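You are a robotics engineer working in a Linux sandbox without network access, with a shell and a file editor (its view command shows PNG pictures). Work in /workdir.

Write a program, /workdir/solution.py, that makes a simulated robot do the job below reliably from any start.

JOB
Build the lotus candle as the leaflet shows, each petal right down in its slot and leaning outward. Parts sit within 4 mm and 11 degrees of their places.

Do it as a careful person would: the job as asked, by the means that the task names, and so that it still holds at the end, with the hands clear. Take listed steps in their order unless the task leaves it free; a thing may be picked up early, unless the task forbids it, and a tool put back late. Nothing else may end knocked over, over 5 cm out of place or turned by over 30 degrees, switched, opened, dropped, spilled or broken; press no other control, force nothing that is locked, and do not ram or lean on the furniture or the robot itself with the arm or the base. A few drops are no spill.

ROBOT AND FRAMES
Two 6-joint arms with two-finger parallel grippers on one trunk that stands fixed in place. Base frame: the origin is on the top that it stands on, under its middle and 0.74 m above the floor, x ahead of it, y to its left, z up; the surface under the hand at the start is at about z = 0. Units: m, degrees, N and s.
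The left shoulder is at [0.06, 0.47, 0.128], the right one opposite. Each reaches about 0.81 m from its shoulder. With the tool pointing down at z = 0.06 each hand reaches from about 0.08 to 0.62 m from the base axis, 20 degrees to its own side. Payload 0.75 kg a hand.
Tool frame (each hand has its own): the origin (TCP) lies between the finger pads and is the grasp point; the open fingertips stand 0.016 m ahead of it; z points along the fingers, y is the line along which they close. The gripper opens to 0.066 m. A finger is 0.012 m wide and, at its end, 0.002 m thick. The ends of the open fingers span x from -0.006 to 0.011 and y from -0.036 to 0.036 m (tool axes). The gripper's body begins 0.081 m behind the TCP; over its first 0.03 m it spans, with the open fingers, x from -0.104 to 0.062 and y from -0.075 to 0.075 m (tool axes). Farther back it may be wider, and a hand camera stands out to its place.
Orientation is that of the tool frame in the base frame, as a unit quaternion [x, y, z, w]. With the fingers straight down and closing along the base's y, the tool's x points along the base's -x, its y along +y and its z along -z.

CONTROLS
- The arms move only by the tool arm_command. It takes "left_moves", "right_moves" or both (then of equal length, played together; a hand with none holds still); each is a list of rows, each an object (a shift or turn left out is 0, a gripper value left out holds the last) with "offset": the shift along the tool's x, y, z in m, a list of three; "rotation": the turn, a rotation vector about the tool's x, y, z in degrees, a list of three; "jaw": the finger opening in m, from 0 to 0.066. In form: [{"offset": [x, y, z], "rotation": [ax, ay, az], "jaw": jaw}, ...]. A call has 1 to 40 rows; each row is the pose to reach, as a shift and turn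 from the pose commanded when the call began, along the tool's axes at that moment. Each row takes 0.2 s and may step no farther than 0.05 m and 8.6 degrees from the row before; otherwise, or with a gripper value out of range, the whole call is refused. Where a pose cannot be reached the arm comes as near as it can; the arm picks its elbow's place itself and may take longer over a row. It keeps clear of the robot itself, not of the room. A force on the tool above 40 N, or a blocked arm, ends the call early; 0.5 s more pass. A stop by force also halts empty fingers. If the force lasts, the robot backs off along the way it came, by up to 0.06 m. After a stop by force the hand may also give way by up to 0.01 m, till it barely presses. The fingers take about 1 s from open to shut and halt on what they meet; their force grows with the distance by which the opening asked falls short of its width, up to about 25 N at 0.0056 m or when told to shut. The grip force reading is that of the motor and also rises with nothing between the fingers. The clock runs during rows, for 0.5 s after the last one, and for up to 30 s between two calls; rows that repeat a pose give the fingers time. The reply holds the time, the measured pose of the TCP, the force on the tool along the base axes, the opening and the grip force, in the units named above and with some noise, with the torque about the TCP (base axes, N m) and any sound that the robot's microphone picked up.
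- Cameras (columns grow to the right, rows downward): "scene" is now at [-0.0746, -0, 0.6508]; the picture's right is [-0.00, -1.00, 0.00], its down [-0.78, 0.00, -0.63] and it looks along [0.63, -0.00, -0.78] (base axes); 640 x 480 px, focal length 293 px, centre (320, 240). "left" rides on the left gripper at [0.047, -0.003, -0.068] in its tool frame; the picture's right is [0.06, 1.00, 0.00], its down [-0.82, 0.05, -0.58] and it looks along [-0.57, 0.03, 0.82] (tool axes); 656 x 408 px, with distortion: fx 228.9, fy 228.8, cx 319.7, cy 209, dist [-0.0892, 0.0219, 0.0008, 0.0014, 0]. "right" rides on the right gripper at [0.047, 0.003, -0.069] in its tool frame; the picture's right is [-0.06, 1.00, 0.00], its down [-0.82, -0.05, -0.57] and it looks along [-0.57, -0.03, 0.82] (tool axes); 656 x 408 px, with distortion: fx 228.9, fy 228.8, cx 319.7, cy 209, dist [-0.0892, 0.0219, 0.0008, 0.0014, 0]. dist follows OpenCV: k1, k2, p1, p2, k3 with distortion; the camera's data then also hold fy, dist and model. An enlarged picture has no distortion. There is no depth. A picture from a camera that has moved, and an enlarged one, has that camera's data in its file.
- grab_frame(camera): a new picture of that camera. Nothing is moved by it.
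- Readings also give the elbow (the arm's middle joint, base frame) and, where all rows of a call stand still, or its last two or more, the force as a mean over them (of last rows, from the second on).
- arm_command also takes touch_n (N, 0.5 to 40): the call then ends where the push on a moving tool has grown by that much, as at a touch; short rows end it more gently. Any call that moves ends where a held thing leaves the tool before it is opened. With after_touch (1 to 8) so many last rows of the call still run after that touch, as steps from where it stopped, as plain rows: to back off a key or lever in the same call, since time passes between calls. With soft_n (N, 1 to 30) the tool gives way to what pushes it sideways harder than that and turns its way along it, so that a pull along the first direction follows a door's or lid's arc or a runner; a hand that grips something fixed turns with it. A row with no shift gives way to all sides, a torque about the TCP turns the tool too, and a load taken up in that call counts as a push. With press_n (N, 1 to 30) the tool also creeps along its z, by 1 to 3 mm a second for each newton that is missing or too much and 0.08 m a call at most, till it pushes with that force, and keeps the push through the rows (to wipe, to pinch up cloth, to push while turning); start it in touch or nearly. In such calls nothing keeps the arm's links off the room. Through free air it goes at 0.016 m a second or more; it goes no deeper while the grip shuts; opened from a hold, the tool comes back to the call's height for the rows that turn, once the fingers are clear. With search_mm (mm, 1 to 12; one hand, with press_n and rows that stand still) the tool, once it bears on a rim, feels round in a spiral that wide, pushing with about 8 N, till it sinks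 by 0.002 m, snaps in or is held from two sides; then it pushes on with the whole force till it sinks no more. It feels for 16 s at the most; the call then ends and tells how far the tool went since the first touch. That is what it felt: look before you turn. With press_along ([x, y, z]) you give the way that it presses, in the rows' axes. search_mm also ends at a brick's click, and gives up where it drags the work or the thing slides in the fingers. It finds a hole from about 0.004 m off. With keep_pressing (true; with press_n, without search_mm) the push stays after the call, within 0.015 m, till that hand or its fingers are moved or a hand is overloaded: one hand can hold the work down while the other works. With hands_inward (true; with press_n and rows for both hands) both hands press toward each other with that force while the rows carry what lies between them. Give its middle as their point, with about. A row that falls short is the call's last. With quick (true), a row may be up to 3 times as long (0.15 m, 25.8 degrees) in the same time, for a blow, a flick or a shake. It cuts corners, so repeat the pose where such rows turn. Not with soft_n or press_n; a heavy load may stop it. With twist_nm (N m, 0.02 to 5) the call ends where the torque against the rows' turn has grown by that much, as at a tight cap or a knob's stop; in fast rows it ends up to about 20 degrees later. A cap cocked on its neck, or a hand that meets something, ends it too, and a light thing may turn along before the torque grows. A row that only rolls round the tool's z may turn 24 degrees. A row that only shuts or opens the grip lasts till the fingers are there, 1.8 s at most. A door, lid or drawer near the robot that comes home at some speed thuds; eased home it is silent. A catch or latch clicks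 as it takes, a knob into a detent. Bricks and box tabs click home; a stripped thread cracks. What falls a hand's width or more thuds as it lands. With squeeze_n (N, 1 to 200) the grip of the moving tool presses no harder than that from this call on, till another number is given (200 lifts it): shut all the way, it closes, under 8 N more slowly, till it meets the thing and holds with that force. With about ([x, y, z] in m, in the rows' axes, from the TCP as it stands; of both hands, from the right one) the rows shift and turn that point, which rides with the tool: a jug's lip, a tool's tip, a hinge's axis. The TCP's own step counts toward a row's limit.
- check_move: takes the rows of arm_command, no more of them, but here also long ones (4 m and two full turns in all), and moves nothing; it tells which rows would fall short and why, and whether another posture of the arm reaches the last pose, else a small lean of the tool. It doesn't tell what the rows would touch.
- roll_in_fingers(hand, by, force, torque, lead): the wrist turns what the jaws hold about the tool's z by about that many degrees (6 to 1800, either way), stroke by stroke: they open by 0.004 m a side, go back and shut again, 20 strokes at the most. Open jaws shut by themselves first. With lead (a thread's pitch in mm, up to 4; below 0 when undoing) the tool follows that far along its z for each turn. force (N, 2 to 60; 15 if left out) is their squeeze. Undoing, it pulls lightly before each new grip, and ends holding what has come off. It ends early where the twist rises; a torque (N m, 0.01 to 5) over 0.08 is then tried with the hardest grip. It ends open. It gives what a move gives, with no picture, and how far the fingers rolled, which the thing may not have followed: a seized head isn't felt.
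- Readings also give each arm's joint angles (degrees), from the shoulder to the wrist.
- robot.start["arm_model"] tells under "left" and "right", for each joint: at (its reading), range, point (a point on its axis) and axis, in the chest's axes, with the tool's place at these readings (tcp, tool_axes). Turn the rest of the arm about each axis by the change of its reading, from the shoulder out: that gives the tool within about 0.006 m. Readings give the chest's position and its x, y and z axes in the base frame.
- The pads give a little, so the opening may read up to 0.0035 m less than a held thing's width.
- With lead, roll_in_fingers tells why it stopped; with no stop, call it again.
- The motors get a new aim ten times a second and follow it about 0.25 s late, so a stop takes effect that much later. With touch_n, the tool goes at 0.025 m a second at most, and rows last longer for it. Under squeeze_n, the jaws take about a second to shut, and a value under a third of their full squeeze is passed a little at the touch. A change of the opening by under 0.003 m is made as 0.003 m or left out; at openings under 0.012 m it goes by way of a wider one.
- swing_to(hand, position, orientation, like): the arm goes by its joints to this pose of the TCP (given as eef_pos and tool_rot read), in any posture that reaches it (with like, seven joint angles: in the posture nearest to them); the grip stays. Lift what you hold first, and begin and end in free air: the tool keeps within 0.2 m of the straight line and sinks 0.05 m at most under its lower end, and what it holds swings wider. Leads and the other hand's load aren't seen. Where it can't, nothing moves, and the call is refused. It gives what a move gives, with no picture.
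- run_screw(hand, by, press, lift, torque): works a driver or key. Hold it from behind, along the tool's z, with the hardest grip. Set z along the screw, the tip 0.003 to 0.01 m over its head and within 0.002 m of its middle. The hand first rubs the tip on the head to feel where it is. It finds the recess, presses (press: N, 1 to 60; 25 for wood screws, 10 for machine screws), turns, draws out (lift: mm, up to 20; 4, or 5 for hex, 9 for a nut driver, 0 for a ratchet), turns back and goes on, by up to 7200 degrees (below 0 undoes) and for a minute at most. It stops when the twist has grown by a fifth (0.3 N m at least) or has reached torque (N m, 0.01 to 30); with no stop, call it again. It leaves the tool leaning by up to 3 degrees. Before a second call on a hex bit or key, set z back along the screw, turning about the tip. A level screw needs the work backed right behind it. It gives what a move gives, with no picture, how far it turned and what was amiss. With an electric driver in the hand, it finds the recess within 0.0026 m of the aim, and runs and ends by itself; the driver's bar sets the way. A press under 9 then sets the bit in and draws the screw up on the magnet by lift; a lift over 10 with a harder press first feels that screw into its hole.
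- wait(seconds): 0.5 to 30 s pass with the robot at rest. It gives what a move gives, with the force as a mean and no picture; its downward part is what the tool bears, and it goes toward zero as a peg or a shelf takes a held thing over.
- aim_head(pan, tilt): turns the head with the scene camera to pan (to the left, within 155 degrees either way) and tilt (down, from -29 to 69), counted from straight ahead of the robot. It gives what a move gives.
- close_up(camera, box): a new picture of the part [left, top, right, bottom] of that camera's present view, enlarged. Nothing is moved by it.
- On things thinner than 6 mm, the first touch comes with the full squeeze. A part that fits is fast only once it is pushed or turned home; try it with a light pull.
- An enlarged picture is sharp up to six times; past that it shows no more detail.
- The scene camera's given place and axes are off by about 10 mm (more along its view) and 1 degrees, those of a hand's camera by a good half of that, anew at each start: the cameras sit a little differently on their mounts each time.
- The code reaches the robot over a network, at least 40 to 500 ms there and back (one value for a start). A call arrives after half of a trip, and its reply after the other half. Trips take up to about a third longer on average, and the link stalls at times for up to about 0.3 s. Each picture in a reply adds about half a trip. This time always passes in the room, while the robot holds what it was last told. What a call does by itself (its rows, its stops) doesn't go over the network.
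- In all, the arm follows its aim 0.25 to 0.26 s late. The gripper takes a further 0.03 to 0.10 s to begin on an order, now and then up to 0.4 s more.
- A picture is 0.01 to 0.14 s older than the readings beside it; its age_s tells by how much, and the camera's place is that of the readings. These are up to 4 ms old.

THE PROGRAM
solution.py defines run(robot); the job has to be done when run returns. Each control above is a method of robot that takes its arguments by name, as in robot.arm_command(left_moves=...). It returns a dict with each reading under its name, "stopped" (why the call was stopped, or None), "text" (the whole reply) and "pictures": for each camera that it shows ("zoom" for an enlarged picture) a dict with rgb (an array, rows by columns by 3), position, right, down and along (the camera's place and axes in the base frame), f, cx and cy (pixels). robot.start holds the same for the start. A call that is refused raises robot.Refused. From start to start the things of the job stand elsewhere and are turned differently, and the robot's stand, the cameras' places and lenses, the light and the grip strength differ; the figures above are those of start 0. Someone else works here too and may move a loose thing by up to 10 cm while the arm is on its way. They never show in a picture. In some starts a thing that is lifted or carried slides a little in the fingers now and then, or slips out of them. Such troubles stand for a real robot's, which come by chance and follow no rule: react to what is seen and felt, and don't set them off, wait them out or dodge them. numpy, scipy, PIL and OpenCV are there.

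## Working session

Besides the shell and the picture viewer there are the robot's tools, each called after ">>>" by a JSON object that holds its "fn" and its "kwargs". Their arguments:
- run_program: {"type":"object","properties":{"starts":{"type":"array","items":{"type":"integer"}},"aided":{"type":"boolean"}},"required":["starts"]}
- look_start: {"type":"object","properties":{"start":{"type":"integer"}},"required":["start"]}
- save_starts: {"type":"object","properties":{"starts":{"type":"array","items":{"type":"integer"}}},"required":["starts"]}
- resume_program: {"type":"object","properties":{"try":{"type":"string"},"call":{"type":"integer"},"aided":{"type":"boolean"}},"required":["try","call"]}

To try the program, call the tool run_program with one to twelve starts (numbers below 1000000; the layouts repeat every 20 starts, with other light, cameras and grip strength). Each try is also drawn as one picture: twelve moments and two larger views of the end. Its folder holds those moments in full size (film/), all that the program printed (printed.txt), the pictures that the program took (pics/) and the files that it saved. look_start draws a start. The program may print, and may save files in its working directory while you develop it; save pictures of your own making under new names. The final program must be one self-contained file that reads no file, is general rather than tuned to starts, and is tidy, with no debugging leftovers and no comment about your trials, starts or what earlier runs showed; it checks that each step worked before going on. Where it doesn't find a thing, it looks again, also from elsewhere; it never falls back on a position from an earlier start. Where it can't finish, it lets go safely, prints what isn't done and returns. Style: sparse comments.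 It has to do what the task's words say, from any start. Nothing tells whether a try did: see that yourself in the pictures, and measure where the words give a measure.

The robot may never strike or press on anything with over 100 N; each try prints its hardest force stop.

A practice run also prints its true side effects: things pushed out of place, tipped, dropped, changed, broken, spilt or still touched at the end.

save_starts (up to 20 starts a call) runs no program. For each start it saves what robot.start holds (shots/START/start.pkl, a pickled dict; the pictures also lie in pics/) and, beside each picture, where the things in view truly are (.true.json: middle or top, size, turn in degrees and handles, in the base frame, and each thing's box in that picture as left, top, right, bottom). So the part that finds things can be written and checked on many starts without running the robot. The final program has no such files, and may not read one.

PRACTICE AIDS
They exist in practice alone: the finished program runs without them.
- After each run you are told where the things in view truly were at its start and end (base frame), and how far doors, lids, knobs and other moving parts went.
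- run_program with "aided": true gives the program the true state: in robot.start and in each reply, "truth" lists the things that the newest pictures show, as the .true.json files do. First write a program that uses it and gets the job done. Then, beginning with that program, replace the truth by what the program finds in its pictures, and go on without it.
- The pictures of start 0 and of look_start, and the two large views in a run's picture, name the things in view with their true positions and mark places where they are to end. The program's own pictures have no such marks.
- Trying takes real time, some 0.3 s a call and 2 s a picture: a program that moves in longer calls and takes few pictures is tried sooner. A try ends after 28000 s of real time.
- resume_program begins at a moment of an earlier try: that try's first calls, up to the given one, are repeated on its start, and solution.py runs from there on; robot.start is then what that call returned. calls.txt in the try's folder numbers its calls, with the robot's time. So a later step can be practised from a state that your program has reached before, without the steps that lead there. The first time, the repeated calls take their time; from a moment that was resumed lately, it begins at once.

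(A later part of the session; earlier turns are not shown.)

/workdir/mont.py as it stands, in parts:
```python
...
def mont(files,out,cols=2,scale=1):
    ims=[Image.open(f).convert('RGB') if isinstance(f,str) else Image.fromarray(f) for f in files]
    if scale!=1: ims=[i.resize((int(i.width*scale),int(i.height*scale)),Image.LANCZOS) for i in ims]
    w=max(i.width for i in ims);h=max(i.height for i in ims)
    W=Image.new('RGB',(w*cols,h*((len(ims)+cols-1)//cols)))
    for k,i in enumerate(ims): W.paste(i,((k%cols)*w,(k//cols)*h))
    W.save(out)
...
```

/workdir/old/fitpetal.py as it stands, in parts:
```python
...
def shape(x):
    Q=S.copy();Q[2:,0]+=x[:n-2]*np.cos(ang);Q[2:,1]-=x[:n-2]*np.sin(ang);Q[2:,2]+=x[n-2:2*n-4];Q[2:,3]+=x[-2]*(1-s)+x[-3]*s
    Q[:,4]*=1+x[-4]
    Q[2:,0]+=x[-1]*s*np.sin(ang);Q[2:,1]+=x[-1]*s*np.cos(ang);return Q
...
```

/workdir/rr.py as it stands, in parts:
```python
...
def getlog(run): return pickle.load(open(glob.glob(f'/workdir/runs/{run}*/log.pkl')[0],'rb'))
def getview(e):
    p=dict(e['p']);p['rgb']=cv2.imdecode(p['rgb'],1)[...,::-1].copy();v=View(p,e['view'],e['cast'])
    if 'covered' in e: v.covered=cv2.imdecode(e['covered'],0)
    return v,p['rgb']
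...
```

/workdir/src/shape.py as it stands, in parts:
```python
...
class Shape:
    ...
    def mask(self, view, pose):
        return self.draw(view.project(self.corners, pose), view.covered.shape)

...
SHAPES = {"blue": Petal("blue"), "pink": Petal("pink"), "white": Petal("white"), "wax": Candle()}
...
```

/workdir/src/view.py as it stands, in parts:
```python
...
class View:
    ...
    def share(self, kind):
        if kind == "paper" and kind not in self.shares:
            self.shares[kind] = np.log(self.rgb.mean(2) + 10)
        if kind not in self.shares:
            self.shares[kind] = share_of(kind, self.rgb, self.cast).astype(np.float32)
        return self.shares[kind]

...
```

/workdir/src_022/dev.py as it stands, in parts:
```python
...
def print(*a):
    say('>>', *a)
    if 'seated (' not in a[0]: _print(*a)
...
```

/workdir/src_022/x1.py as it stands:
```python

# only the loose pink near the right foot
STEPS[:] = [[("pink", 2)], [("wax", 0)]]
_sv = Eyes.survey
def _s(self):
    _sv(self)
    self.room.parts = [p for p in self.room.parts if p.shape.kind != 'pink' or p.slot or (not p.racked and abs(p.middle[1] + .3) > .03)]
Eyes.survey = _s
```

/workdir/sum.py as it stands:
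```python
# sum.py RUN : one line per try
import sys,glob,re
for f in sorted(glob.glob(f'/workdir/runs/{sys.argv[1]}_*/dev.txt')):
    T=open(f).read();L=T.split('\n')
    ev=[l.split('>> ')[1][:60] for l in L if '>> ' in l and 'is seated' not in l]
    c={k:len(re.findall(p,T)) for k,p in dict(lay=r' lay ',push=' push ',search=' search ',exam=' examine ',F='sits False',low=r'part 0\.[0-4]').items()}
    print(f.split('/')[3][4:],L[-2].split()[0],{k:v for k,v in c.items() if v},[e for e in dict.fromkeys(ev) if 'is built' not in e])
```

```bash
cd /workdir && cat src/arm.py src/calib.py src/dev.py src/x1.py rr.py sv.py dv.sh
```

```text
# ---------------------------------------------------------------- moving an arm

ROW_SHIFT, ROW_TURN = 0.046, 8.2 * DEG
JAW_OPEN = 0.066


class Trouble(Exception):
    """A step did not go as planned."""


class Stopped(Trouble):
    """A move ended early: on force, short of its goal or because something left the fingers."""


class Arm:
    """Moves in true joint angles: the readings plus their calibrated offsets."""

    def __init__(self, link, side):
        self.link, self.side = link, side
        self.kin = Kinematics(link.reading, side)
        self.offset = np.zeros(6)
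        self.mount = inv(self.kin.forward(self.read)) @ given_pose(link.robot.start["pictures"][side])
        self.given_mount = self.mount.copy()
        self.cast = np.zeros(2)
        self.command = self.read
        self.learned = np.zeros((2, 6))
        self.jaw = JAW_OPEN

    @property
    def read(self):
        return self.kin.measured(self.link.reading, self.side)

    @property
    def q(self):
        return self.read + self.offset

    @property
    def pose(self):
        return self.kin.forward(self.q)

    @property
    def opening(self):
        return self.link.reading[self.side + "_opening"]

    def solve(self, pose, margin=1.5 * DEG):
        q = self.kin.inverse(pose)
        if q is None:
            return None
        q[5] = self.offset[5] + wrap(q[5] - self.offset[5])
        return q if self.allows(q, margin) else None

    def allows(self, q, margin=1.5 * DEG):
        return q is not None and self.kin.margin(q - self.offset) > margin and q[4] > 12 * DEG and q[2] > 20 * DEG + margin

    def lead(self, q, way):
        """How far the command must be from q for the joints to hold there, or to move that way."""
        frames = self.kin.frames(q)
        axes = self.kin.axes(frames)
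        masses = [(1, 0.55, frames[2]), (2, 1.1, frames[3]), (4, 1.0, frames[5] @ shift(x=0.09))]
        load = np.zeros(6)
        for last, mass, T in masses:
            for j in range(1, last + 1):
                arm = T[:3, 3] - frames[j][:3, 3]
                load[j] += mass * (arm[0] * axes[j, 1] - arm[1] * axes[j, 0])
        sag = -load * np.array([0, 1.13, 0.7, 2.5, 2.5, 0]) * DEG
        friction = np.array([0.15, 0.55, 0.42, 0.16, 0.18, 0.2]) * DEG + np.array([0, 0.42, 0, 0, 0, 0]) * np.abs(sag)
        up, down = sag + friction + self.learned[0], sag - friction + self.learned[1]
        return (up + down) / 2 + way * (up - down) / 2

    def swing(self, q):
        """Goes to q by an absolute command, so that the commanded pose is known again."""
        command = q - self.offset + self.lead(q, np.zeros(6))
        T = self.kin.forward(command)
        self.link.call("swing_to", hand=self.side, position=T[:3, 3].tolist(),
                       orientation=Rotation.from_matrix(T[:3, :3]).as_quat().tolist(),
                       like=np.insert(command / DEG, 2, 0.0).tolist())
        self.command = command

    def rows(self, commands):
        origin = inv(self.kin.forward(self.command))
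        steps = [to_vector(origin @ self.kin.forward(command)) for command in commands[:40]]
        return [{"offset": v[:3].tolist(), "rotation": (v[3:] / DEG).tolist()}
                for v in itertools.takewhile(lambda v: norm(v[3:]) < 172 * DEG, steps)]

    def would_fall_short(self, postures):
        rows = self.rows([q - self.offset for q in postures])
        return "fall short" in self.link.call("check_move", **{self.side + "_moves": rows})["text"]

    def lose_command(self, reason):
        self.command = self.read + self.lead(self.q, np.zeros(6))
        raise Stopped(reason)

    def send(self, commands, jaw, **options):
        """Plays joint commands as rows, in as many calls as that takes."""
        while commands:
            rows = self.rows(commands)
            if jaw is not None:
                rows[0]["jaw"] = self.jaw = float(min(jaw, JAW_OPEN))
            reply = self.link.call("arm_command", **{self.side + "_moves": rows}, **options)
            self.command, commands = commands[len(rows) - 1], commands[len(rows):]
            if reply["stopped"] or "out of reach" in reply["text"]:
                self.lose_command(reply["stopped"] or f"the {self.side} arm fell short")

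    def follow(self, *legs, jaw=None, learn=True):
        """Runs through legs, each of joint waypoints and a share of the top speed; leaves the joints unstrained."""
        start = self.q
        points = []
        for path, pace in legs:
            points += timed(self.kin, [points[-1] if points else start] + list(path), pace)
        commands, way = [], np.zeros(6)
        for before, q in zip([start] + points, points):
            step = q - before
            way = np.where(np.abs(step) > 0.003 * DEG, np.sign(step), way)
            if len(legs) == len(legs[0][0]) == 1:
                way = np.clip((points[-1] - start) / (0.06 * DEG), -1, 1)
            commands.append(q - self.offset + self.lead(q, way))
        goal = points[-1]
        commands += [commands[-1], goal - self.offset + self.lead(goal, np.zeros(6))]
        self.send(within_row_limits(self.kin, self.command, commands), jaw)
        if gap(self.pose, self.kin.forward(goal))[0] > 25 * MM:
            self.lose_command(f"the {self.side} arm fell short")
        if learn and np.abs(goal - self.q).max() < 2 * DEG:
            miss = np.clip(goal - self.q, -0.6 * DEG, 0.6 * DEG)
            for j in np.flatnonzero(np.abs(way) > 0.9):
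                self.learned[int(way[j] < 0), j] += 0.25 * miss[j]
            self.learned = np.clip(self.learned, -0.8 * DEG, 0.8 * DEG)

    def set_jaw(self, opening, **options):
        self.send([self.command] * 2, opening, **options)

    def glide(self, goal, pace, **options):
        self.follow((self.line(goal), pace), **options)

    def settle(self, goal, slack=0.6 * MM, weights=(1, 1, 1)):
        """Corrects what the joints' friction has left over."""
        for _ in range(3):
            if norm((self.pose - goal)[:3, 3] * weights) > slack:
                self.glide(goal, 0.2)

    def line(self, goal, start=None):
        """Joint waypoints along the straight way to a tool pose."""
        q = self.q if start is None else start
        origin = self.kin.forward(q)
        far, turned = gap(origin, goal)
        count = int(max(far / 0.012, turned / (6 * DEG))) + 1
        path = []
        for i in range(1, count + 1):
            q = self.kin.inverse(blend(origin, goal, i / count), q)
            if not self.allows(q, 0.0):
                raise Trouble(f"the {self.side} arm cannot go straight there")
            path.append(q)
        return path


def row_share(A, B):
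    far, turned = gap(A, B)
    return max(far / ROW_SHIFT, turned / ROW_TURN)


def timed(kin, path, pace):
    """One point a row along the joint path, easing in and out."""
    fine = [path[0]]
    for a, b in zip(path, path[1:]):
        count = int(np.abs(b - a).max() / (8 * DEG)) + 1
        fine += [a + (b - a) * i / count for i in range(1, count + 1)]
    poses = [kin.forward(q) for q in fine]
    costs = [max(row_share(A, B), np.abs(b - a).max() / (12 * DEG), 1e-6)
             for A, B, a, b in zip(poses, poses[1:], fine, fine[1:])]
    clock = np.r_[0, np.cumsum(costs)] / (0.9 * pace)
    count = int(math.ceil(clock[-1] + (1.0 if clock[-1] > 1 else 0.0)))
    speeds = np.ones(count)
    if count > 2:
        speeds[0], speeds[-1] = 0.6, 0.4
    times = np.cumsum(speeds) / speeds.sum() * clock[-1]
    return list(np.array([np.interp(times, clock, column) for column in np.array(fine).T]).T)


def within_row_limits(kin, start, commands):
    out = []
    for before, command in zip([start] + commands, commands):
        count = int(row_share(kin.forward(before), kin.forward(command)) / 1.02) + 1
        count += count > 1
        out += [before + (command - before) * i / count for i in range(1, count + 1)]
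    return out


class Link:
    """The robot and its newest readings."""

    def __init__(self, robot):
        self.robot = robot
        self.reading = robot.start

    def call(self, name, **arguments):
        reply = getattr(self.robot, name)(**arguments)
        if "time_s" in reply:
            self.reading = reply
        return reply


# ---------------------------------------------------------------- calibration

class Calibration:
    """Finds joint offsets, camera mounts and the base's place from sightings of the base."""

    def __init__(self, arms, base):
        self.arms = arms
        self.expected = np.r_[np.zeros(24), base[:2, 3], heading(base)]
        self.spreads = np.r_[np.tile(np.r_[np.array([1.5, 1, 1, 3, 2, 2]) * DEG, [4 * MM] * 3, [0.5 * DEG] * 3], 2),
                             0.02, 0.02, 5 * DEG]
        self.state = self.expected.copy()
        self.sightings = []

    @property
    def base(self):
        return on_floor(*self.state[24:])

    def count(self, arm):
        return sum(sighting[0] is arm for sighting in self.sightings)

    def add(self, arm, view, fit):
        floor = np.diag(np.r_[[0.25 * MM] * 3, [0.06 * DEG] * 3] ** 2)
        spread = np.linalg.inv(fit.information + np.eye(6)) + floor
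        own = np.r_[np.arange(12) + 12 * self.arms.index(arm), 24, 25, 26]
        self.sightings.append((arm, own, view.joints, inv(view.pose) @ fit.pose,
                               np.linalg.cholesky(np.linalg.inv(spread)).T))
        self.solve()

    @staticmethod
    def miss(sighting, x):
        arm, _, read, seen, weight = sighting
        camera = arm.kin.forward(read + x[:6]) @ arm.given_mount @ to_pose(x[6:12])
        return weight @ to_vector(inv(on_floor(*x[12:])) @ camera @ seen)

    def misfits(self):
        return [norm(self.miss(sighting, self.state[sighting[1]])) for sighting in self.sightings]

    def solve(self):
        x = self.state
        for sweep in range(4):
            H, g = np.diag(self.spreads ** -2.0), (x - self.expected) / self.spreads ** 2
            for sighting in self.sightings:
                own = sighting[1]
                miss = self.miss(sighting, x[own])
                J = np.array([(self.miss(sighting, x[own] + d) - miss) / 1e-6 for d in np.eye(15) * 1e-6]).T
                w = 1 / (1 + (miss @ miss / 30 if sweep else 0))
                H[np.ix_(own, own)] += w * J.T @ J
                g[own] += w * J.T @ miss
            x = x - np.linalg.solve(H, g)
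        self.state = x
        for arm, errors in zip(self.arms, x[:24].reshape(2, 12)):
            arm.offset, arm.mount = errors[:6], arm.given_mount @ to_pose(errors[6:])


# ---- development only
import pickle, time, traceback
LOG = []
def _sh(T):
    return '[%.1f %.1f %.1f|%.1f %.1f %.1f]' % (*(T[:3, 3] * 1e3), *(Rotation.from_matrix(T[:3, :3]).as_euler('ZYX') / DEG))
def _shv(T):
    v = to_vector(T); return '[%.1f %.1f %.1f|%.1f %.1f %.1f]' % (*(v[:3] * 1e3), *(v[3:] / DEG))
OUT = []
JOB = []
def say(*a):
    j = JOB[0]
    OUT.append('%6.1f #%d ' % (j.link.reading['time_s'], CALLS[0]) + ' '.join(str(x) for x in a))
CALLS = [0]
_print = print
def print(*a):
    say('>>', *a)
    if 'seated (' not in a[0]: _print(*a)
def wrap_method(cls, name, after=None, before=None):
    old = getattr(cls, name)
    def new(self, *a, **k):
        if before: before(self, *a, **k)
        t = time.process_time()
        r = old(self, *a, **k)
        if after: after(self, r, time.process_time() - t, *a, **k)
        return r
    setattr(cls, name, new)
def _call(self, r, t, name, **k):
    CALLS[0] += 1
    snd = [l for l in r.get('text', '').split('\n') if any(w in l.lower() for w in ('sound', 'heard', 'short', 'reach', 'thud'))]
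    if r.get('stopped') or snd: say('CALL', name, r.get('stopped'), snd)
wrap_method(Link, 'call', _call)
_vinit = View.__init__
def _view(self, picture, *a, **k):
    _vinit(self, picture, *a, **k)
    self.n = len(LOG)
    p = dict(picture); p['rgb'] = cv2.imencode('.jpg', picture['rgb'][..., ::-1], [1, 96])[1]
    LOG.append(dict(p=p, view=self.pose, cast=self.cast, call=CALLS[0], room=_room(JOB[0].room), fits=[]))
View.__init__ = _view
def _room(r):
    return dict(base=r.base, leaflet=r.leaflet, racks=list(r.racks), parts=[(p.shape.kind, p.pose, p.racked, p.slot, p.examined) for p in r.parts])
def _hand(self, v, t, arm, *a, **k):
    LOG[v.n].update(covered=cv2.imencode('.png', v.covered)[1], side=arm.side, tool=arm.pose, opening=arm.opening)
wrap_method(Eyes, 'hand', _hand)
def _fp(self, f, t, v, part, prior, *a, **k):
    LOG[v.n]['fits'].append((part.shape.kind, f.pose)); C = shift(*part.shape.middle)
    say('  v%d part %.2f n%d' % (v.n, f.score, f.count), _shv(inv(part.pose @ C) @ f.pose @ C))
wrap_method(Eyes, 'fit_part', _fp)
def _fs(self, f, t, v, *a, **k):
    LOG[v.n]['fits'].append(('base', f.pose)); say('  v%d base %.2f n%d' % (v.n, f.score, f.count), _shv(inv(self.room.base) @ f.pose))
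wrap_method(Eyes, 'fit_slots', _fs); wrap_method(Eyes, 'fit_flower', _fs)
def _add(self, r, t, arm, v, f): say('  v%d cal %s %.2f' % (v.n, arm.side, f.score), np.round(arm.offset / DEG, 1), 'misfit %.1f' % np.median(self.misfits()))
wrap_method(Calibration, 'add', _add)
wrap_method(Job, 'calibrate', lambda s, r, t: say('calibrated', r, _sh(s.room.base)))
wrap_method(Eyes, 'survey', lambda s, r, t: say('survey %.0fs v%d' % (t, len(LOG) - 1), len(s.room.racks), ' '.join('%s%s(%d,%d)' % (p.shape.kind[:2], 'R' if p.racked else 'L', *(p.middle[:2] * 1e3)) for p in s.room.parts if not p.slot), 'seated', len(s.room.seated)))
def _id(s, r, t, views, *a):
    if r: [LOG[v.n]['fits'].append((r.shape.kind, r.pose)) for v in views]
    say('identify %.0fs' % t, [v.n for v in views], r and (_sh(r.pose), r.racked))
wrap_method(Eyes, 'identify', _id)
wrap_method(Finder, 'part_at', lambda s, r, t, a, views, e: len(views) > 1 and say('   part_at %.2f' % r[1]))
wrap_method(Planner, 'next_hop', lambda s, h, t, *a: say('plan %.0fs' % t, h and '%s %s %s->%s p%d k%.1f c%.1f open%d' % (h.arm.side, 'R' if h.part.racked else 'L', _sh(h.source), h.slot or ('table', h.goal), h.grip.pitch / DEG, h.grip.cost, h.cost, (h.grip.opening - h.grip.width) * 1e3 + .5)))
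def _sj(s, r, t, o, **k): say('  jaw %.1f -> %.1f' % (o * 1e3, s.opening * 1e3))
wrap_method(Arm, 'set_jaw', _sj)
def _gl(s, r, t, goal, *a, **k):
    e = (s.pose - goal)[:3, 3] * 1e3
    if norm(e) > 1: say('  glide miss', np.round(e, 1))
wrap_method(Arm, 'glide', lambda s, r, t, goal, *a, **k: norm((s.pose - goal)[:3, 3]) > .002 and _gl(s, r, t, goal))
MOVES = []
def _f0(s, *legs, **k): MOVES.append(dict(side=s.side, start=s.q, goal=legs[-1][0][-1], pace=legs[-1][1], legs=[l[0] for l in legs], learned=s.learned.copy(), learn=k.get('learn', True), call=CALLS[0]))
wrap_method(Arm, 'follow', lambda s, r, t, *a, **k: MOVES[-1].update(end=s.q, offset=s.offset), _f0)
_sits = Room.sits
def sits(pose, seat, h):
    r = _sits(pose, seat, h)
    if norm((pose - seat)[:3, 3]) < .02: say('  sits', r, _shv(inv(seat) @ pose))
    return r
Room.sits = staticmethod(sits)
for n in ('seat', 'lay', 'set_down', 'recover', 'search', 'follow_base', 'examine', 'push', 'make_room'):
    wrap_method(Job, n, before=lambda s, *a, n=n, **k: say(n, a[0] if n == 'seat' else _sh(a[0]) if n == 'lay' else ''))
_jinit = Job.__init__
def _job(self, robot):
    _jinit(self, robot); JOB.append(self)
Job.__init__ = _job
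_run = run
def run(robot):
    try:
        _run(robot)
    except Exception:
        _print(traceback.format_exc()[-1500:])
    finally:
        j = JOB[0]; _print('time %.0f calls %d seated %d' % (j.link.reading['time_s'], CALLS[0], len(j.room.seated)))
        open('dev.txt', 'w').write('\n'.join(OUT) + '\n')
        pickle.dump(dict(log=LOG, moves=MOVES, room=_room(j.room), arms={a.side: (a.offset, a.mount, a.cast) for a in j.arms}), open('log.pkl', 'wb'))


# ---- experiment: let parts fall on the way
_follow = Arm.follow
X = {}
def xfollow(self, *legs, **k):
    j = JOB[0]
    if not X:
        rng = X['rng'] = np.random.default_rng(int(abs(sum(j.link.robot.start['left_eef_pos'])) * 1e4))
        X['at'] = {int(rng.integers(3, 8)), int(rng.integers(8, 14)), int(rng.integers(14, 18))} | ({18} if rng.random() < .5 else set())
    n = len(j.room.seated)
    if j.held and j.held.arm is self and n in X['at'] and len(legs) >= 2 and legs[1][1] == 1.0 and j.seating_now:
        X['at'].discard(n)
        pts = []
        for path, pace in legs: pts += timed(self.kin, [pts[-1] if pts else self.q] + list(path), pace)
        share = 1.0 if X['rng'].random() < .4 else X['rng'].uniform(.2, 1)
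        _follow(self, (pts[:max(int(len(pts) * share), 1)], 1.0))
        _print('DROP', j.held.part.shape.kind, n, np.round(self.pose[:3, 3] * 1e3), 'from base %.0f' % (norm((self.pose - j.room.base)[:2, 3]) * 1e3))
        say('DROP'); self.set_jaw(.055); self.set_jaw(0.0)
        self.lose_command('dropped')
    return _follow(self, *legs, **k)
Arm.follow = xfollow
Job.seating_now = False
_seat = Job.seat
def xseat(self, *a):
    self.seating_now = True
    try: return _seat(self, *a)
    finally: self.seating_now = False
Job.seat = xseat
# helpers: rebuild room/arms from a logged run
from lib import *
import glob,collections,time
globals().update(load('geo','kin','view','base','shape','room','find','arm','calib','plan','route','eyes'))
from mont import mont
def getlog(run): return pickle.load(open(glob.glob(f'/workdir/runs/{run}*/log.pkl')[0],'rb'))
def getview(e):
    p=dict(e['p']);p['rgb']=cv2.imdecode(p['rgb'],1)[...,::-1].copy();v=View(p,e['view'],e['cast'])
    if 'covered' in e: v.covered=cv2.imdecode(e['covered'],0)
    return v,p['rgb']
class R: pass
def mkarms(s,d=None):
    r=R();r.start=pickle.load(open(f'/workdir/shots/{s%20}/start.pkl','rb'));link=Link(r);arms=[Arm(link,h) for h in('left','right')]
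    if d:
        for a in arms: a.offset,a.mount,a.cast=d['arms'][a.side][:3]
    return arms
def mkroom(e,arms):
    room=Room([a.kin.shoulder*[1,1,0] for a in arms]);room.base,room.racks,room.leaflet=e['base'],list(e['racks']),e['leaflet'];room.clutter=0.
    for k,P,rk,sl,ex in e['parts']:
        p=Part(SHAPES[k],P,rk);p.slot,p.examined=sl,ex;room.parts.append(p)
    return room
def sh(T): return '[%.1f %.1f %.1f|%.1f %.1f %.1f]' % (*(T[:3, 3] * 1e3), *(Rotation.from_matrix(T[:3, :3]).as_euler('ZYX') / DEG))
# sv.py run n n n ... : draws logged views with their fits
from lib import *
import glob
globals().update(load('geo','kin','view','base','shape','room'))
from mont import mont
def getlog(run): return pickle.load(open(glob.glob(f'/workdir/runs/{run}*/log.pkl')[0],'rb'))
def getview(e):
    p=dict(e['p']);p['rgb']=cv2.imdecode(p['rgb'],1)[...,::-1].copy();v=View(p,e['view'],e['cast'])
    if 'covered' in e: v.covered=cv2.imdecode(e['covered'],0)
    return v,p['rgb']
if __name__=='__main__':
    d=getlog(sys.argv[1]);ims=[]
    for n in sys.argv[2:]:
        e=d['log'][int(n)];v,im=getview(e)
        cv2.drawContours(im,cv2.findContours(v.covered,1,1)[0],-1,(255,0,255),1)
        for k,P in e['fits']:
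            if k=='base':
                for u in v.project(BaseModel().upper,P): cv2.circle(im,tuple(int(x) for x in u.clip(-99,9999)),1,(255,0,0),-1)
            else: cv2.drawContours(im,cv2.findContours(SHAPES[k].mask(v,P),0,1)[0],-1,(255,255,0),1)
        cv2.putText(im,n,(5,20),0,.7,(255,0,0),2);ims.append(cv2.resize(im,(640,640*im.shape[0]//im.shape[1]),interpolation=cv2.INTER_AREA))
    mont(ims,'v/a.png',min(len(ims),3 if len(ims)>4 else 2),.75 if len(ims)>4 else 1)
#!/bin/bash
# dv.sh RUN [from_call [lines]] : condensed dev log
awk -v f=${2:-0} '{c=$2; sub("#","",c); if (c+0>=f) print}' runs/$1/dev.txt | grep -v "glide miss\| cal \|jaw [1-9]\|v[0-9]* base 0.[5-9]\|v[0-9]* part \(0.[7-9]\|1\)\|sits True" | cut -c1-${4:-170} | head -${3:-80}
```

```bash
cd /workdir && python sum.py 024; for s in 26 27 28 31 32 34 35 38; do echo "== $s"; grep -h "DROP" runs/024_start$s/printed.txt; grep -n "DROP" runs/024_start$s/dev.txt | cut -c1-40 | tr '\n' ' '; echo; done; ls runs/024_start26
```

```text
start26 1888.5 {'lay': 3, 'push': 13, 'exam': 19} ['Trouble: dropped', 'Not seated: white petal 1, candle 1']
start27 1939.5 {'lay': 1, 'search': 13, 'exam': 17, 'F': 2} ['Trouble: dropped', 'Trouble: no white petal where one was seen', 'Giving up: no white petal where one was seen', 'Not seated: white petal 4, candle 1']
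start28 2440.3 {'lay': 76, 'exam': 5, 'F': 1} ['Trouble: dropped', 'Not seated: white petal 3, candle 1']
start31 2751.4 {'lay': 72, 'push': 1, 'exam': 7} ['Trouble: dropped', 'Not seated: white petal 4, candle 1']
start32 2095.5 {'lay': 3, 'search': 7, 'exam': 24, 'F': 1, 'low': 7} ['Trouble: dropped', 'The blue petal is not as expected; looking again.', 'Trouble: stopped in row 21 (right hand): the held thing left', 'Trouble: no white petal where one was seen', 'The white petal is not as expected; looking again.', 'Giving up: no white petal where one was seen', 'Not seated: white petal 4, candle 1']
start34 559.6 {'search': 1, 'exam': 3} ['Trouble: dropped', 'Not seated: blue petal 6, pink petal 2, pink petal 4, pink p']
start35 1288.5 {'lay': 4, 'search': 1, 'exam': 8, 'F': 10, 'low': 2} ['Trouble: the blue petal sticks in its rack', 'Trouble: the blue petal does not go into its slot', 'Trouble: dropped', 'The blue petal is not as expected; looking again.', 'Trouble: the pink petal does not go into its slot', 'Not seated: pink petal 3, white petal 1, white petal 2, whit']
start38 1532.3 {'lay': 4, 'push': 5, 'search': 1, 'exam': 12, 'F': 1, 'low': 1} ['Trouble: dropped', 'The blue petal is not as expected; looking again.', 'Not seated: pink petal 3, white petal 1, white petal 2, whit']
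== 26
DROP blue 5 [269.  99. 166.] from base 124
DROP pink 10 [ 244. -336.  155.] from base 355
DROP white 14 [ 425. -191.  174.] from base 209
116: 353.5 #164 DROP 243: 741.0 #341 DROP 336:1005.4 #466 DROP 
== 27
DROP blue 5 [220.  -3. 156.] from base 88
DROP pink 11 [271.  13. 157.] from base 58
DROP white 16 [342. -96. 155.] from base 72
108: 325.7 #156 DROP 261: 712.1 #372 DROP 355: 965.4 #507 DROP 
== 28
DROP blue 6 [253. -67. 153.] from base 86
DROP pink 9 [313. -34. 155.] from base 56
DROP white 14 [260.  32. 154.] from base 31
130: 340.4 #191 DROP 193: 504.3 #291 DROP 324: 789.2 #467 DROP 
== 31
DROP blue 3 [368.  73. 161.] from base 168
DROP pink 11 [ 279. -378.  156.] from base 293
DROP white 14 [ 408. -240.  153.] from base 157
93: 332.2 #152 DROP 272: 886.4 #424 DROP 333:1013.8 #503 DROP 
== 32
DROP blue 4 [287. 113. 156.] from base 175
DROP pink 11 [ 292. -338.  176.] from base 276
DROP white 16 [ 385. -268.  161.] from base 225
100: 359.9 #156 DROP 253: 788.8 #351 DROP 388:1209.2 #546 DROP 
== 34
DROP blue 5 [273.  77. 158.] from base 98
117: 323.0 #174 DROP 
== 35
DROP blue 4 [233.  47. 168.] from base 115
DROP pink 8 [333. -16. 163.] from base 48
151: 415.3 #230 DROP 259: 703.1 #373 DROP 
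== 38
DROP blue 3 [375. 105. 157.] from base 223
DROP pink 10 [ 358. -161.  155.] from base 50
89: 328.6 #145 DROP 338:1246.0 #531 DROP 
calls.txt
dev.txt
film
film.png
log.pkl
pics
printed.txt
solution.py
```

```bash
cd /workdir && ./dv.sh 024_start26 466 70 150; echo; ./dv.sh 024_start28 467 50 150
```

```text
1005.4 #466 DROP
1007.1 #467 CALL arm_command None ['heard: thud']
1009.3 #468   jaw 0.0 -> 0.0
1009.3 #468 >> Trouble: dropped
1009.3 #468 recover 
1017.2 #478 survey 1s v168 2 whR(407,-212) whR(397,-264) whR(388,-316) whL(462,-151) waL(163,-16) seated 14
1017.2 #478 examine 
1034.5 #482    part_at 0.83
1034.5 #482 identify 1s [169, 170] ('[427.4 -164.0 6.3|14.6 -78.2 -174.3]', False)
1034.5 #482 plan 2s right R [401.3 -211.5 8.2|-12.3 3.7 -0.0]->('white', 1) p-20 k0.6 c0.7 open13
1054.0 #487   jaw 0.0 -> 30.4
1057.2 #489 seat ('white', 1)
1080.8 #501 >> The white petal is seated (15 of 19).
1080.8 #501 plan 2s right R [392.0 -263.1 8.2|-12.6 3.7 0.0]->('white', 2) p0 k0.6 c1.1 open13
1095.1 #505   jaw 0.0 -> 30.4
1098.3 #507 seat ('white', 2)
1123.7 #519 >> The white petal is seated (16 of 19).
1123.7 #519 plan 1s right R [382.9 -314.9 8.1|-11.6 3.5 0.2]->('white', 3) p0 k0.5 c0.8 open13
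1140.0 #524   jaw 0.0 -> 29.6
1143.2 #526 seat ('white', 3)
1167.9 #541 >> The white petal is seated (17 of 19).
1167.9 #541 plan 1s None
1167.9 #541 plan 1s None
1167.9 #541 make_room 
1167.9 #541 push 
1179.2 #544 CALL check_move None ['every row is in reach']
1206.1 #560 survey 1s v196 2 whL(389,-145) waL(163,-16) seated 17
1206.1 #560 examine 
1221.8 #564    part_at 0.87
1221.8 #564 identify 0s [197, 198] ('[392.7 -180.4 7.0|96.5 -76.5 -178.3]', False)
1221.8 #564 plan 1s None
1221.8 #564 plan 1s None
1221.8 #564 make_room 
1221.8 #564 push 
1228.5 #566 CALL check_move None ['every row is in reach']
1253.6 #582 survey 1s v202 2 whL(380,-140) waL(163,-16) seated 17
1253.6 #582 examine 
1273.4 #587    part_at 0.88
1273.4 #587 identify 0s [203, 204] ('[382.0 -176.1 7.3|101.0 -76.4 173.7]', False)
1273.4 #587 plan 0s None
1273.4 #587 plan 1s None
1273.4 #587 make_room 
1273.4 #587 push 
1286.9 #590 CALL check_move None ['every row is in reach']
1311.5 #606 survey 1s v208 2 whL(374,-135) waL(163,-16) seated 17
1311.5 #606 examine 
1326.9 #610    part_at 0.88
1326.9 #610 identify 0s [209, 210] ('[372.7 -171.8 6.5|101.6 -78.1 170.2]', False)
1326.9 #610 plan 1s None
1326.9 #610 plan 1s None
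1326.9 #610 make_room 
1326.9 #610 push 
1340.1 #613 CALL check_move None ['every row is in reach']
1367.5 #630 survey 1s v214 2 whL(335,-129) waL(163,-16) seated 17
1367.5 #630 examine 
1383.1 #634    part_at 0.92
1383.1 #634 identify 0s [215, 216] ('[330.9 -165.3 6.7|87.4 -77.0 177.5]', False)
1383.1 #634 plan 1s None
1383.1 #634 plan 1s None
1383.1 #634 make_room 
1383.1 #634 push 
1396.1 #637 CALL check_move None ['every row is in reach']
1421.4 #653 survey 2s v220 2 whL(368,-134) waL(163,-17) seated 17
1421.4 #653 examine 
1438.2 #657    part_at 0.93
1438.2 #657 identify 0s [221, 222] ('[355.1 -169.0 7.2|78.7 -76.5 173.7]', False)
1438.2 #657 plan 1s None
1438.2 #657 plan 1s None
1438.2 #657 make_room 
1438.2 #657 push 

 789.2 #467 DROP
 792.3 #469   jaw 0.0 -> 0.0
 792.3 #469 >> Trouble: dropped
 792.3 #469 recover 
 800.4 #479 survey 1s v159 2 whR(346,-273) whR(332,-323) whR(318,-374) whL(266,133) waL(132,-103) seated 14
 800.4 #479 examine 
 810.7 #483    part_at 0.85
 810.7 #483 identify 1s [160, 161] ('[268.6 106.1 15.8|-58.9 83.1 -128.0]', False)
 810.7 #483 plan 2s right R [340.7 -271.3 8.1|-16.5 3.5 0.1]->('white', 0) p-10 k0.0 c0.7 open13
 830.5 #492   jaw 0.0 -> 29.9
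 833.2 #494 seat ('white', 0)
 860.9 #520 >> The white petal is seated (15 of 19).
 860.9 #520 plan 2s right R [326.7 -321.9 8.1|-15.8 3.4 0.1]->('white', 1) p0 k0.3 c1.1 open13
 872.1 #525   jaw 0.0 -> 30.2
 874.9 #527 seat ('white', 1)
 891.9 #539 >> The white petal is seated (16 of 19).
 891.9 #539 plan 1s right R [312.8 -372.9 8.1|-13.4 3.5 0.2]->('white', 3) p0 k0.5 c0.6 open13
 904.4 #544   jaw 0.0 -> 29.7
 907.2 #546 seat ('white', 3)
 920.3 #556 >> The white petal is seated (17 of 19).
 920.3 #556 plan 1s left L [268.6 106.1 15.8|-58.9 83.1 -128.0]->('table', ('white', 2)) p-70 k0.0 c13.6 open13
 935.7 #562   jaw 0.0 -> 30.1
 937.4 #564 lay [81.5 78.0 6.1|60.0 81.6 0.0]
 947.4 #569 plan 1s left L [81.5 78.0 2.6|60.0 81.6 0.0]->('table', ('white', 2)) p-80 k0.0 c12.6 open13
 958.8 #576   jaw 0.0 -> 30.1
 960.5 #578 lay [81.5 78.0 3.6|60.0 81.6 0.0]
 969.8 #583 plan 1s left L [81.5 78.0 2.6|60.0 81.6 0.0]->('table', ('white', 2)) p-80 k0.0 c12.6 open13
 980.9 #590   jaw 0.0 -> 30.1
 982.7 #592 lay [81.5 78.0 3.1|60.0 81.6 0.0]
 991.6 #597 plan 1s left L [81.5 78.0 2.6|60.0 81.6 0.0]->('table', ('white', 2)) p-80 k0.0 c12.6 open13
1000.8 #602   jaw 0.0 -> 30.1
1002.6 #604 lay [81.5 78.0 3.1|60.0 81.6 0.0]
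1011.6 #609 plan 1s left L [81.5 78.0 2.6|60.0 81.6 0.0]->('table', ('white', 2)) p-80 k0.0 c12.6 open13
1023.0 #616   jaw 0.0 -> 30.1
1024.7 #618 lay [81.5 78.0 3.3|60.0 81.6 0.0]
1033.7 #623 plan 1s left L [81.5 78.0 2.6|60.0 81.6 0.0]->('table', ('white', 2)) p-80 k0.0 c12.6 open13
1043.6 #629   jaw 0.0 -> 30.1
1045.3 #631 lay [81.5 78.0 3.1|60.0 81.6 0.0]
1054.4 #636 plan 1s left L [81.5 78.0 2.6|60.0 81.6 0.0]->('table', ('white', 2)) p-80 k0.0 c12.6 open13
1065.8 #643   jaw 0.0 -> 30.1
1067.6 #645 lay [81.5 78.0 3.1|60.0 81.6 0.0]
1076.5 #650 plan 1s left L [81.5 78.0 2.6|60.0 81.6 0.0]->('table', ('white', 2)) p-80 k0.0 c12.6 open13
1083.7 #654   jaw 0.0 -> 30.1
1085.4 #656 lay [81.5 78.0 3.5|60.0 81.6 0.0]
1094.3 #661 plan 1s left L [81.5 78.0 2.6|60.0 81.6 0.0]->('table', ('white', 2)) p-80 k0.0 c12.6 open13
1103.1 #666   jaw 0.0 -> 30.1
1104.9 #668 lay [81.5 78.0 3.1|60.0 81.6 0.0]
1113.8 #673 plan 1s left L [81.5 78.0 2.6|60.0 81.6 0.0]->('table', ('white', 2)) p-80 k0.0 c12.6 open13
1121.3 #677   jaw 0.0 -> 30.1
1123.0 #679 lay [81.5 78.0 3.1|60.0 81.6 0.0]
```

```bash
cd /workdir && ls runs/024_start26/film; cat lib.py; cat mont.py; cat t20.py
```

```text
00_0s.png
01_59s.png
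02_120s.png
03_180s.png
04_284s.png
05_444s.png
06_693s.png
07_899s.png
08_1109s.png
09_1298s.png
10_1602s.png
11_1889s.png
import sys,pickle
import numpy as np
np.set_printoptions(precision=2,suppress=True,linewidth=200)
def load(*names):
    g={}
    for n in names: exec(compile(open(f'/workdir/src/{n}.py').read(),f'src/{n}.py','exec'),g)
    return g
import sys
from PIL import Image
def mont(files,out,cols=2,scale=1):
    ims=[Image.open(f).convert('RGB') if isinstance(f,str) else Image.fromarray(f) for f in files]
    if scale!=1: ims=[i.resize((int(i.width*scale),int(i.height*scale)),Image.LANCZOS) for i in ims]
    w=max(i.width for i in ims);h=max(i.height for i in ims)
    W=Image.new('RGB',(w*cols,h*((len(ims)+cols-1)//cols)))
    for k,i in enumerate(ims): W.paste(i,((k%cols)*w,(k//cols)*h))
    W.save(out)
if __name__=='__main__':
    mont(sys.argv[4:],sys.argv[1],int(sys.argv[2]),float(sys.argv[3]))
from rr import *
d=getlog('022_start4');arms=mkarms(4,d)
for ns in ([24,25],[120,121],[126,127],[133,134]):
    vs=[getview(d['log'][n])[0] for n in ns];room=mkroom(d['log'][ns[0]]['room'],arms);ey=Eyes(arms[0].link,room)
    p=min([p for p in room.parts if not p.slot and not p.examined and not p.racked],key=lambda p:sum(norm(v.project(p.middle)-v.size/2) for v in vs));room.parts.remove(p)
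    for v in vs:
        print('  ',room.behind_leaflet(p.middle),room.behind_leaflet(v.pose[:3,3]))
        if room.behind_leaflet(p.middle)*room.behind_leaflet(v.pose[:3,3])<0: v.cover(apply(room.leaflet,LEAFLET.points))
    sc=[];o=Finder.part_at
    def pa(self,*a):
        r=o(self,*a);sc.append(round(r[1],2));return r
    Finder.part_at=pa;t=time.time();r=ey.identify(vs,p.shape,p.middle);Finder.part_at=o
    print(ns,sh(p.pose),sc,r and (sh(r.pose),r.middle*1e3),time.time()-t)
    if r:
        print('out',room.out_from_under(apply(r.pose,r.shape.cloud))*1e3)
        room.parts.append(r);slots=room.free_slots('blue')[:1]
        for len_ in (False,True):
            t=time.time();pl=Planner(room,arms,len_);h=pl.direct(r,slots[0],r) or pl.detour(r,slots)
            print(len_,h and (h.arm.side,h.cost,h.slot,h.grip.pitch/DEG,h.grip.width,h.grip.cost,sh(h.source@h.grip.pose)),time.time()-t)
        pu=pl.push(r);print(pu and (sh(pu[1]),pu[2]*1e3))
```

```bash
cd /workdir && python - <<'E'
from mont import mont
import glob
fs=[sorted(glob.glob(f'runs/024_start{s}/film/*.png'))[-1] for s in (26,27,28,31,32,34,35,38)]
from PIL import Image
print(Image.open(fs[0]).size)
mont(fs,'v/a.png',3,0.8)
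E
```

```text
(640, 400)
```

View /workdir/v/a.png

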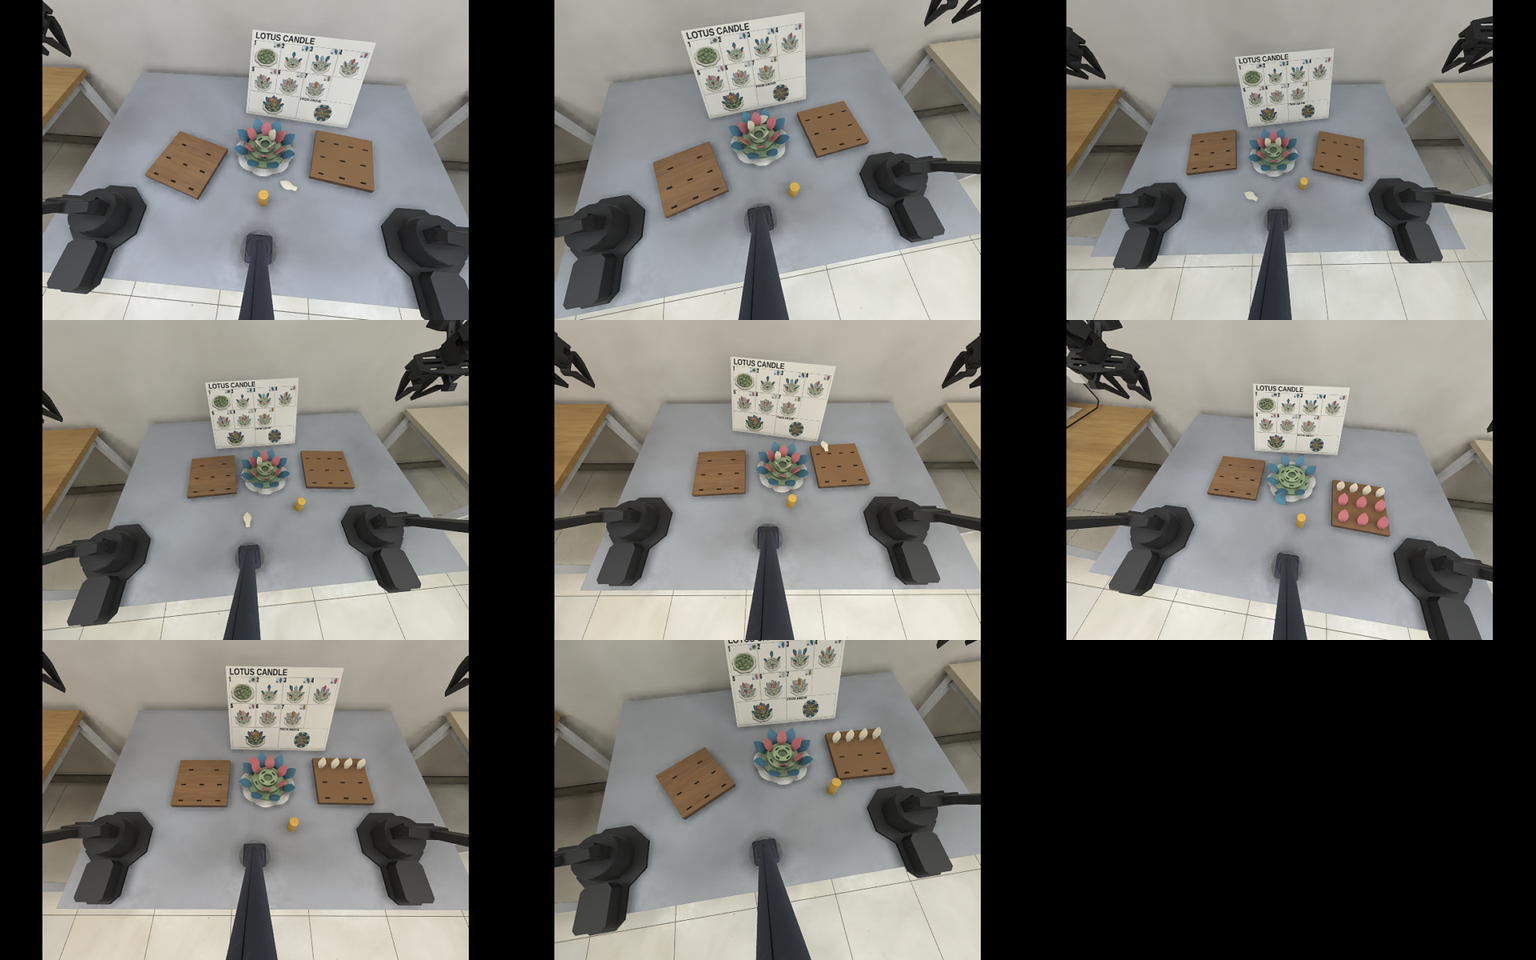

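```bash
cd /workdir && ./dv.sh 024_start34 174 40 190; echo; ./dv.sh 024_start27 507 36 190; echo;  ./dv.sh 024_start32 546 40 190
```

```text
 323.0 #174 DROP
 324.3 #175 CALL arm_command None ['heard: thud']
 326.2 #176   jaw 0.0 -> 0.0
 326.2 #176 >> Trouble: dropped
 326.2 #176 recover 
 335.4 #186 survey 2s v68 2 blR(341,191) blL(563,320) blL(248,52) piR(196,-188) piR(193,-258) piR(189,-327) piR(267,-191) piR(263,-261) piR(259,-331) whR(328,-238) whR(325,-290) whR(331,-185
 335.4 #186 examine 
 350.4 #190    part_at 0.87
 350.4 #190 identify 1s [69, 70] ('[280.7 77.0 16.6|-102.4 56.9 47.5]', False)
 350.4 #190 plan 3s left R [321.1 191.2 8.0|0.8 3.4 -0.2]->('blue', 3) p-10 k0.0 c0.0 open13
 366.7 #195   jaw 0.0 -> 39.6
 369.4 #197 seat ('blue', 3)
 396.4 #215 >> The blue petal is seated (6 of 19).
 396.4 #215 plan 3s left L [531.5 298.5 1.5|34.4 52.9 0.2]->('blue', 7) p-30 k0.3 c2.2 open13
 418.2 #220   jaw 0.0 -> 40.2
 420.1 #222 seat ('blue', 7)
 448.5 #240 >> The blue petal is seated (7 of 19).
 448.5 #240 plan 2s None
 448.5 #240 plan 2s None
 448.5 #240 make_room 
 448.5 #240 search 
 559.6 #290 >> Not seated: blue petal 6, pink petal 2, pink petal 4, pink petal 6, pink petal 1, pink petal 3, pink petal 5, white petal 1, white petal 2, white petal 3, white petal 4, candl

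 965.4 #507 DROP
 968.7 #509   jaw 0.0 -> 0.0
 968.7 #509 >> Trouble: dropped
 968.7 #509 recover 
 976.3 #519 survey 1s v170 2 whR(360,-237) waL(79,-116) seated 16
 976.3 #519 plan 0s right R [354.5 -238.6 8.1|8.0 3.5 0.1]->('white', 1) p0 k0.0 c0.8 open13
 988.1 #523   jaw 0.0 -> 29.8
 991.1 #525 seat ('white', 1)
1010.9 #537 >> The white petal is seated (17 of 19).
1010.9 #537 plan 0s None
1010.9 #537 plan 0s None
1010.9 #537 search 
1025.8 #543 examine 
1025.8 #543 >> Trouble: no white petal where one was seen
1025.8 #543 recover 
1040.8 #553 survey 1s v182 2 waL(79,-116) seated 17
1040.8 #553 plan 0s None
1040.8 #553 plan 0s None
1040.8 #553 search 
1099.6 #571 examine 
1099.6 #571 >> Trouble: no white petal where one was seen
1099.6 #571 recover 
1108.6 #581 survey 1s v191 2 waL(79,-116) seated 17
1108.6 #581 plan 0s None
1108.6 #581 plan 0s None
1108.6 #581 search 
1129.5 #587 examine 
1129.5 #587 >> Trouble: no white petal where one was seen
1129.5 #587 recover 
1144.0 #597 survey 1s v196 2 waL(79,-116) seated 17
1144.0 #597 plan 0s None
1144.0 #597 plan 0s None
1144.0 #597 search 
1205.0 #615 examine 
1216.8 #619    part_at 0.17
1216.8 #619    part_at 0.11

1209.2 #546 DROP
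1210.9 #547 CALL arm_command None ['heard: thud']
1212.9 #548   jaw 0.0 -> 0.0
1212.9 #548 >> Trouble: dropped
1212.9 #548 recover 
1220.4 #558 survey 1s v192 2 whR(376,-224) whL(421,-259) waL(139,-90) seated 16
1220.4 #558 examine 
1233.7 #562    part_at 0.13
1233.7 #562    part_at 0.04
1233.7 #562    part_at 0.09
1233.7 #562 identify 3s [193, 194] None
1233.7 #562 >> Trouble: no white petal where one was seen
1233.7 #562 recover 
1245.6 #572 survey 1s v197 2 whR(376,-224) whL(421,-259) waL(139,-90) seated 16
1245.6 #572 examine 
1261.6 #576    part_at 0.08
1261.6 #576    part_at 0.14
1261.6 #576    part_at 0.50
1261.6 #576    part_at 0.13
1261.6 #576 identify 4s [198, 199] None
1261.6 #576 >> Trouble: no white petal where one was seen
1261.6 #576 recover 
1276.5 #586 survey 1s v202 2 whR(376,-224) whL(422,-259) waL(139,-90) seated 16
1276.5 #586 examine 
1291.3 #590    part_at 0.61
1291.3 #590    part_at 0.61
1291.3 #590 identify 2s [203, 204] ('[384.0 -265.8 23.9|8.4 82.9 -0.2]', False)
1291.3 #590 plan 0s right R [370.4 -225.0 8.1|3.0 3.6 0.1]->('white', 1) p-10 k0.0 c0.7 open13
1306.2 #595   jaw 0.0 -> 29.9
1309.3 #597 seat ('white', 1)
1334.9 #611 >> The white petal is seated (17 of 19).
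1334.9 #611 plan 1s right L [384.0 -265.8 23.9|8.4 82.9 -0.2]->('table', ('white', 3)) p-80 k0.0 c13.0 open13
1341.9 #613   v212 part 0.07 n85 [0.7 -0.0 0.3|-0.5 -1.4 0.4]
1341.9 #613 >> The white petal is not as expected; looking again.
1341.9 #613 examine 
1351.8 #617    part_at 0.16
1351.8 #617    part_at 0.11
1351.8 #617    part_at 0.70
1351.8 #617 identify 3s [213, 214] ('[384.4 -265.2 22.7|17.2 81.5 8.9]', False)
1351.8 #617 plan 1s right L [384.4 -265.2 22.7|17.2 81.5 8.9]->('table', ('white', 3)) p-80 k0.0 c13.1 open13
```

```bash
cd /workdir && cat > sv2.py <<'E'
# sv2.py run:n run:n ... : logged views of several runs, with share maps when kind given as run:n:kind
from rr import *
ims=[];D={}
for a in sys.argv[1:]:
    r,n,*k=a.split(':');d=D.setdefault(r,getlog(r));e=d['log'][int(n)];v,im=getview(e)
    if k: im=np.dstack([(v.share(k[0])*255).astype(np.uint8)]*3)
    else:
        for kk,P in e['fits']:
            if kk!='base': cv2.drawContours(im,cv2.findContours(SHAPES[kk].mask(v,P),0,1)[0],-1,(255,255,0),1)
    cv2.putText(im,a,(5,20),0,.7,(255,0,0),2);ims.append(cv2.resize(im,(640,640*im.shape[0]//im.shape[1]),interpolation=cv2.INTER_AREA))
mont(ims,'v/a.png',min(len(ims),3 if len(ims)>4 else 2),.75 if len(ims)>4 else 1)
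E
grep -n "identify" runs/024_start35/dev.txt runs/024_start38/dev.txt runs/024_start27/dev.txt | cut -c1-150 | tail -42
```

```text
runs/024_start35/dev.txt:22: 118.2 #59 identify 0s [22, 23] ('[293.2 410.9 1.5|70.3 52.5 0.2]', False)
runs/024_start35/dev.txt:25: 127.9 #63 identify 0s [24, 25] ('[449.9 293.8 1.6|-14.6 52.4 -0.8]', False)
runs/024_start35/dev.txt:161: 441.3 #246 identify 1s [85, 86] ('[255.0 68.1 4.1|-124.4 48.4 30.1]', False)
runs/024_start35/dev.txt:167: 458.1 #252 identify 1s [88, 89] ('[154.9 281.0 0.8|10.8 24.3 -0.7]', False)
runs/024_start35/dev.txt:250: 670.9 #362 identify 0s [128, 129] ('[95.1 -266.9 2.2|115.5 68.6 -1.5]', False)
runs/024_start35/dev.txt:253: 682.3 #366 identify 0s [130, 131] ('[178.1 -255.0 2.2|-74.5 68.3 3.3]', False)
runs/024_start35/dev.txt:268: 727.1 #389 identify 1s [137, 138] ('[329.7 -21.3 41.4|53.9 58.6 16.2]', False)
runs/024_start35/dev.txt:350: 918.2 #492 identify 1s [173, 174] ('[336.7 -16.1 39.0|32.7 55.1 -1.2]', False)
runs/024_start38/dev.txt:22: 138.4 #59 identify 1s [22, 23] ('[277.0 357.1 1.5|-103.1 28.3 6.2]', False)
runs/024_start38/dev.txt:25: 153.7 #63 identify 0s [24, 25] ('[543.3 213.9 1.5|-83.4 53.1 -0.2]', False)
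runs/024_start38/dev.txt:98: 359.3 #161 identify 1s [55, 56] ('[351.0 87.5 19.0|15.7 -42.2 -130.6]', False)
runs/024_start38/dev.txt:152: 542.7 #240 identify 1s [78, 79] ('[135.5 217.9 0.8|12.2 25.5 0.4]', False)
runs/024_start38/dev.txt:214: 790.8 #333 identify 0s [105, 106] ('[348.7 30.2 16.8|150.3 -40.6 -179.6]', False)
runs/024_start38/dev.txt:227: 850.0 #357 identify 0s [111, 112] ('[275.2 20.6 16.9|131.1 -40.6 -179.3]', False)
runs/024_start38/dev.txt:238: 905.1 #380 identify 0s [117, 118] ('[240.6 21.8 16.8|107.2 -40.7 -179.5]', False)
runs/024_start38/dev.txt:250: 955.9 #401 identify 0s [123, 124] ('[223.2 23.7 17.2|109.0 -39.9 -179.9]', False)
runs/024_start38/dev.txt:262:1005.8 #423 identify 0s [129, 130] ('[209.5 28.3 17.1|96.9 -40.1 -179.5]', False)
runs/024_start38/dev.txt:275:1072.2 #443 identify 0s [134, 135] ('[71.1 -166.6 1.6|52.5 52.8 0.5]', False)
runs/024_start38/dev.txt:302:1150.5 #488 identify 0s [149, 150] ('[267.7 -516.3 2.0|-87.5 67.6 0.2]', False)
runs/024_start38/dev.txt:347:1272.2 #547 identify 1s [170, 171] ('[391.4 -180.0 33.4|-50.2 -39.2 178.7]', False)
runs/024_start27/dev.txt:22: 123.8 #59 identify 0s [22, 23] ('[504.7 236.0 1.6|18.5 52.8 -0.7]', False)
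runs/024_start27/dev.txt:119: 352.5 #173 identify 0s [64, 65] ('[237.8 -11.1 20.2|158.1 6.5 -0.0]', False)
runs/024_start27/dev.txt:196: 551.9 #286 identify 0s [96, 97] ('[155.1 -203.7 2.1|-63.6 68.2 -2.0]', False)
runs/024_start27/dev.txt:271: 735.8 #388 identify 0s [128, 129] ('[277.0 4.2 25.7|120.5 2.7 0.3]', False)
runs/024_start27/dev.txt:407:1216.8 #619 identify 2s [203, 204] None
runs/024_start27/dev.txt:419:1294.9 #651 identify 3s [214, 215] None
runs/024_start27/dev.txt:431:1375.3 #683 identify 3s [225, 226] None
runs/024_start27/dev.txt:460:1611.3 #771 identify 4s [254, 255] None
runs/024_start27/dev.txt:470:1733.1 #819 identify 2s [272, 273] None
runs/024_start27/dev.txt:482:1817.7 #851 identify 3s [283, 284] None
```

```bash
cd /workdir && python sv2.py 024_start34:69 024_start34:70 024_start35:137 024_start35:174 024_start38:170 024_start38:171 024_start27:179 024_start32:193 024_start32:193:white
```

```text
(no output)
```

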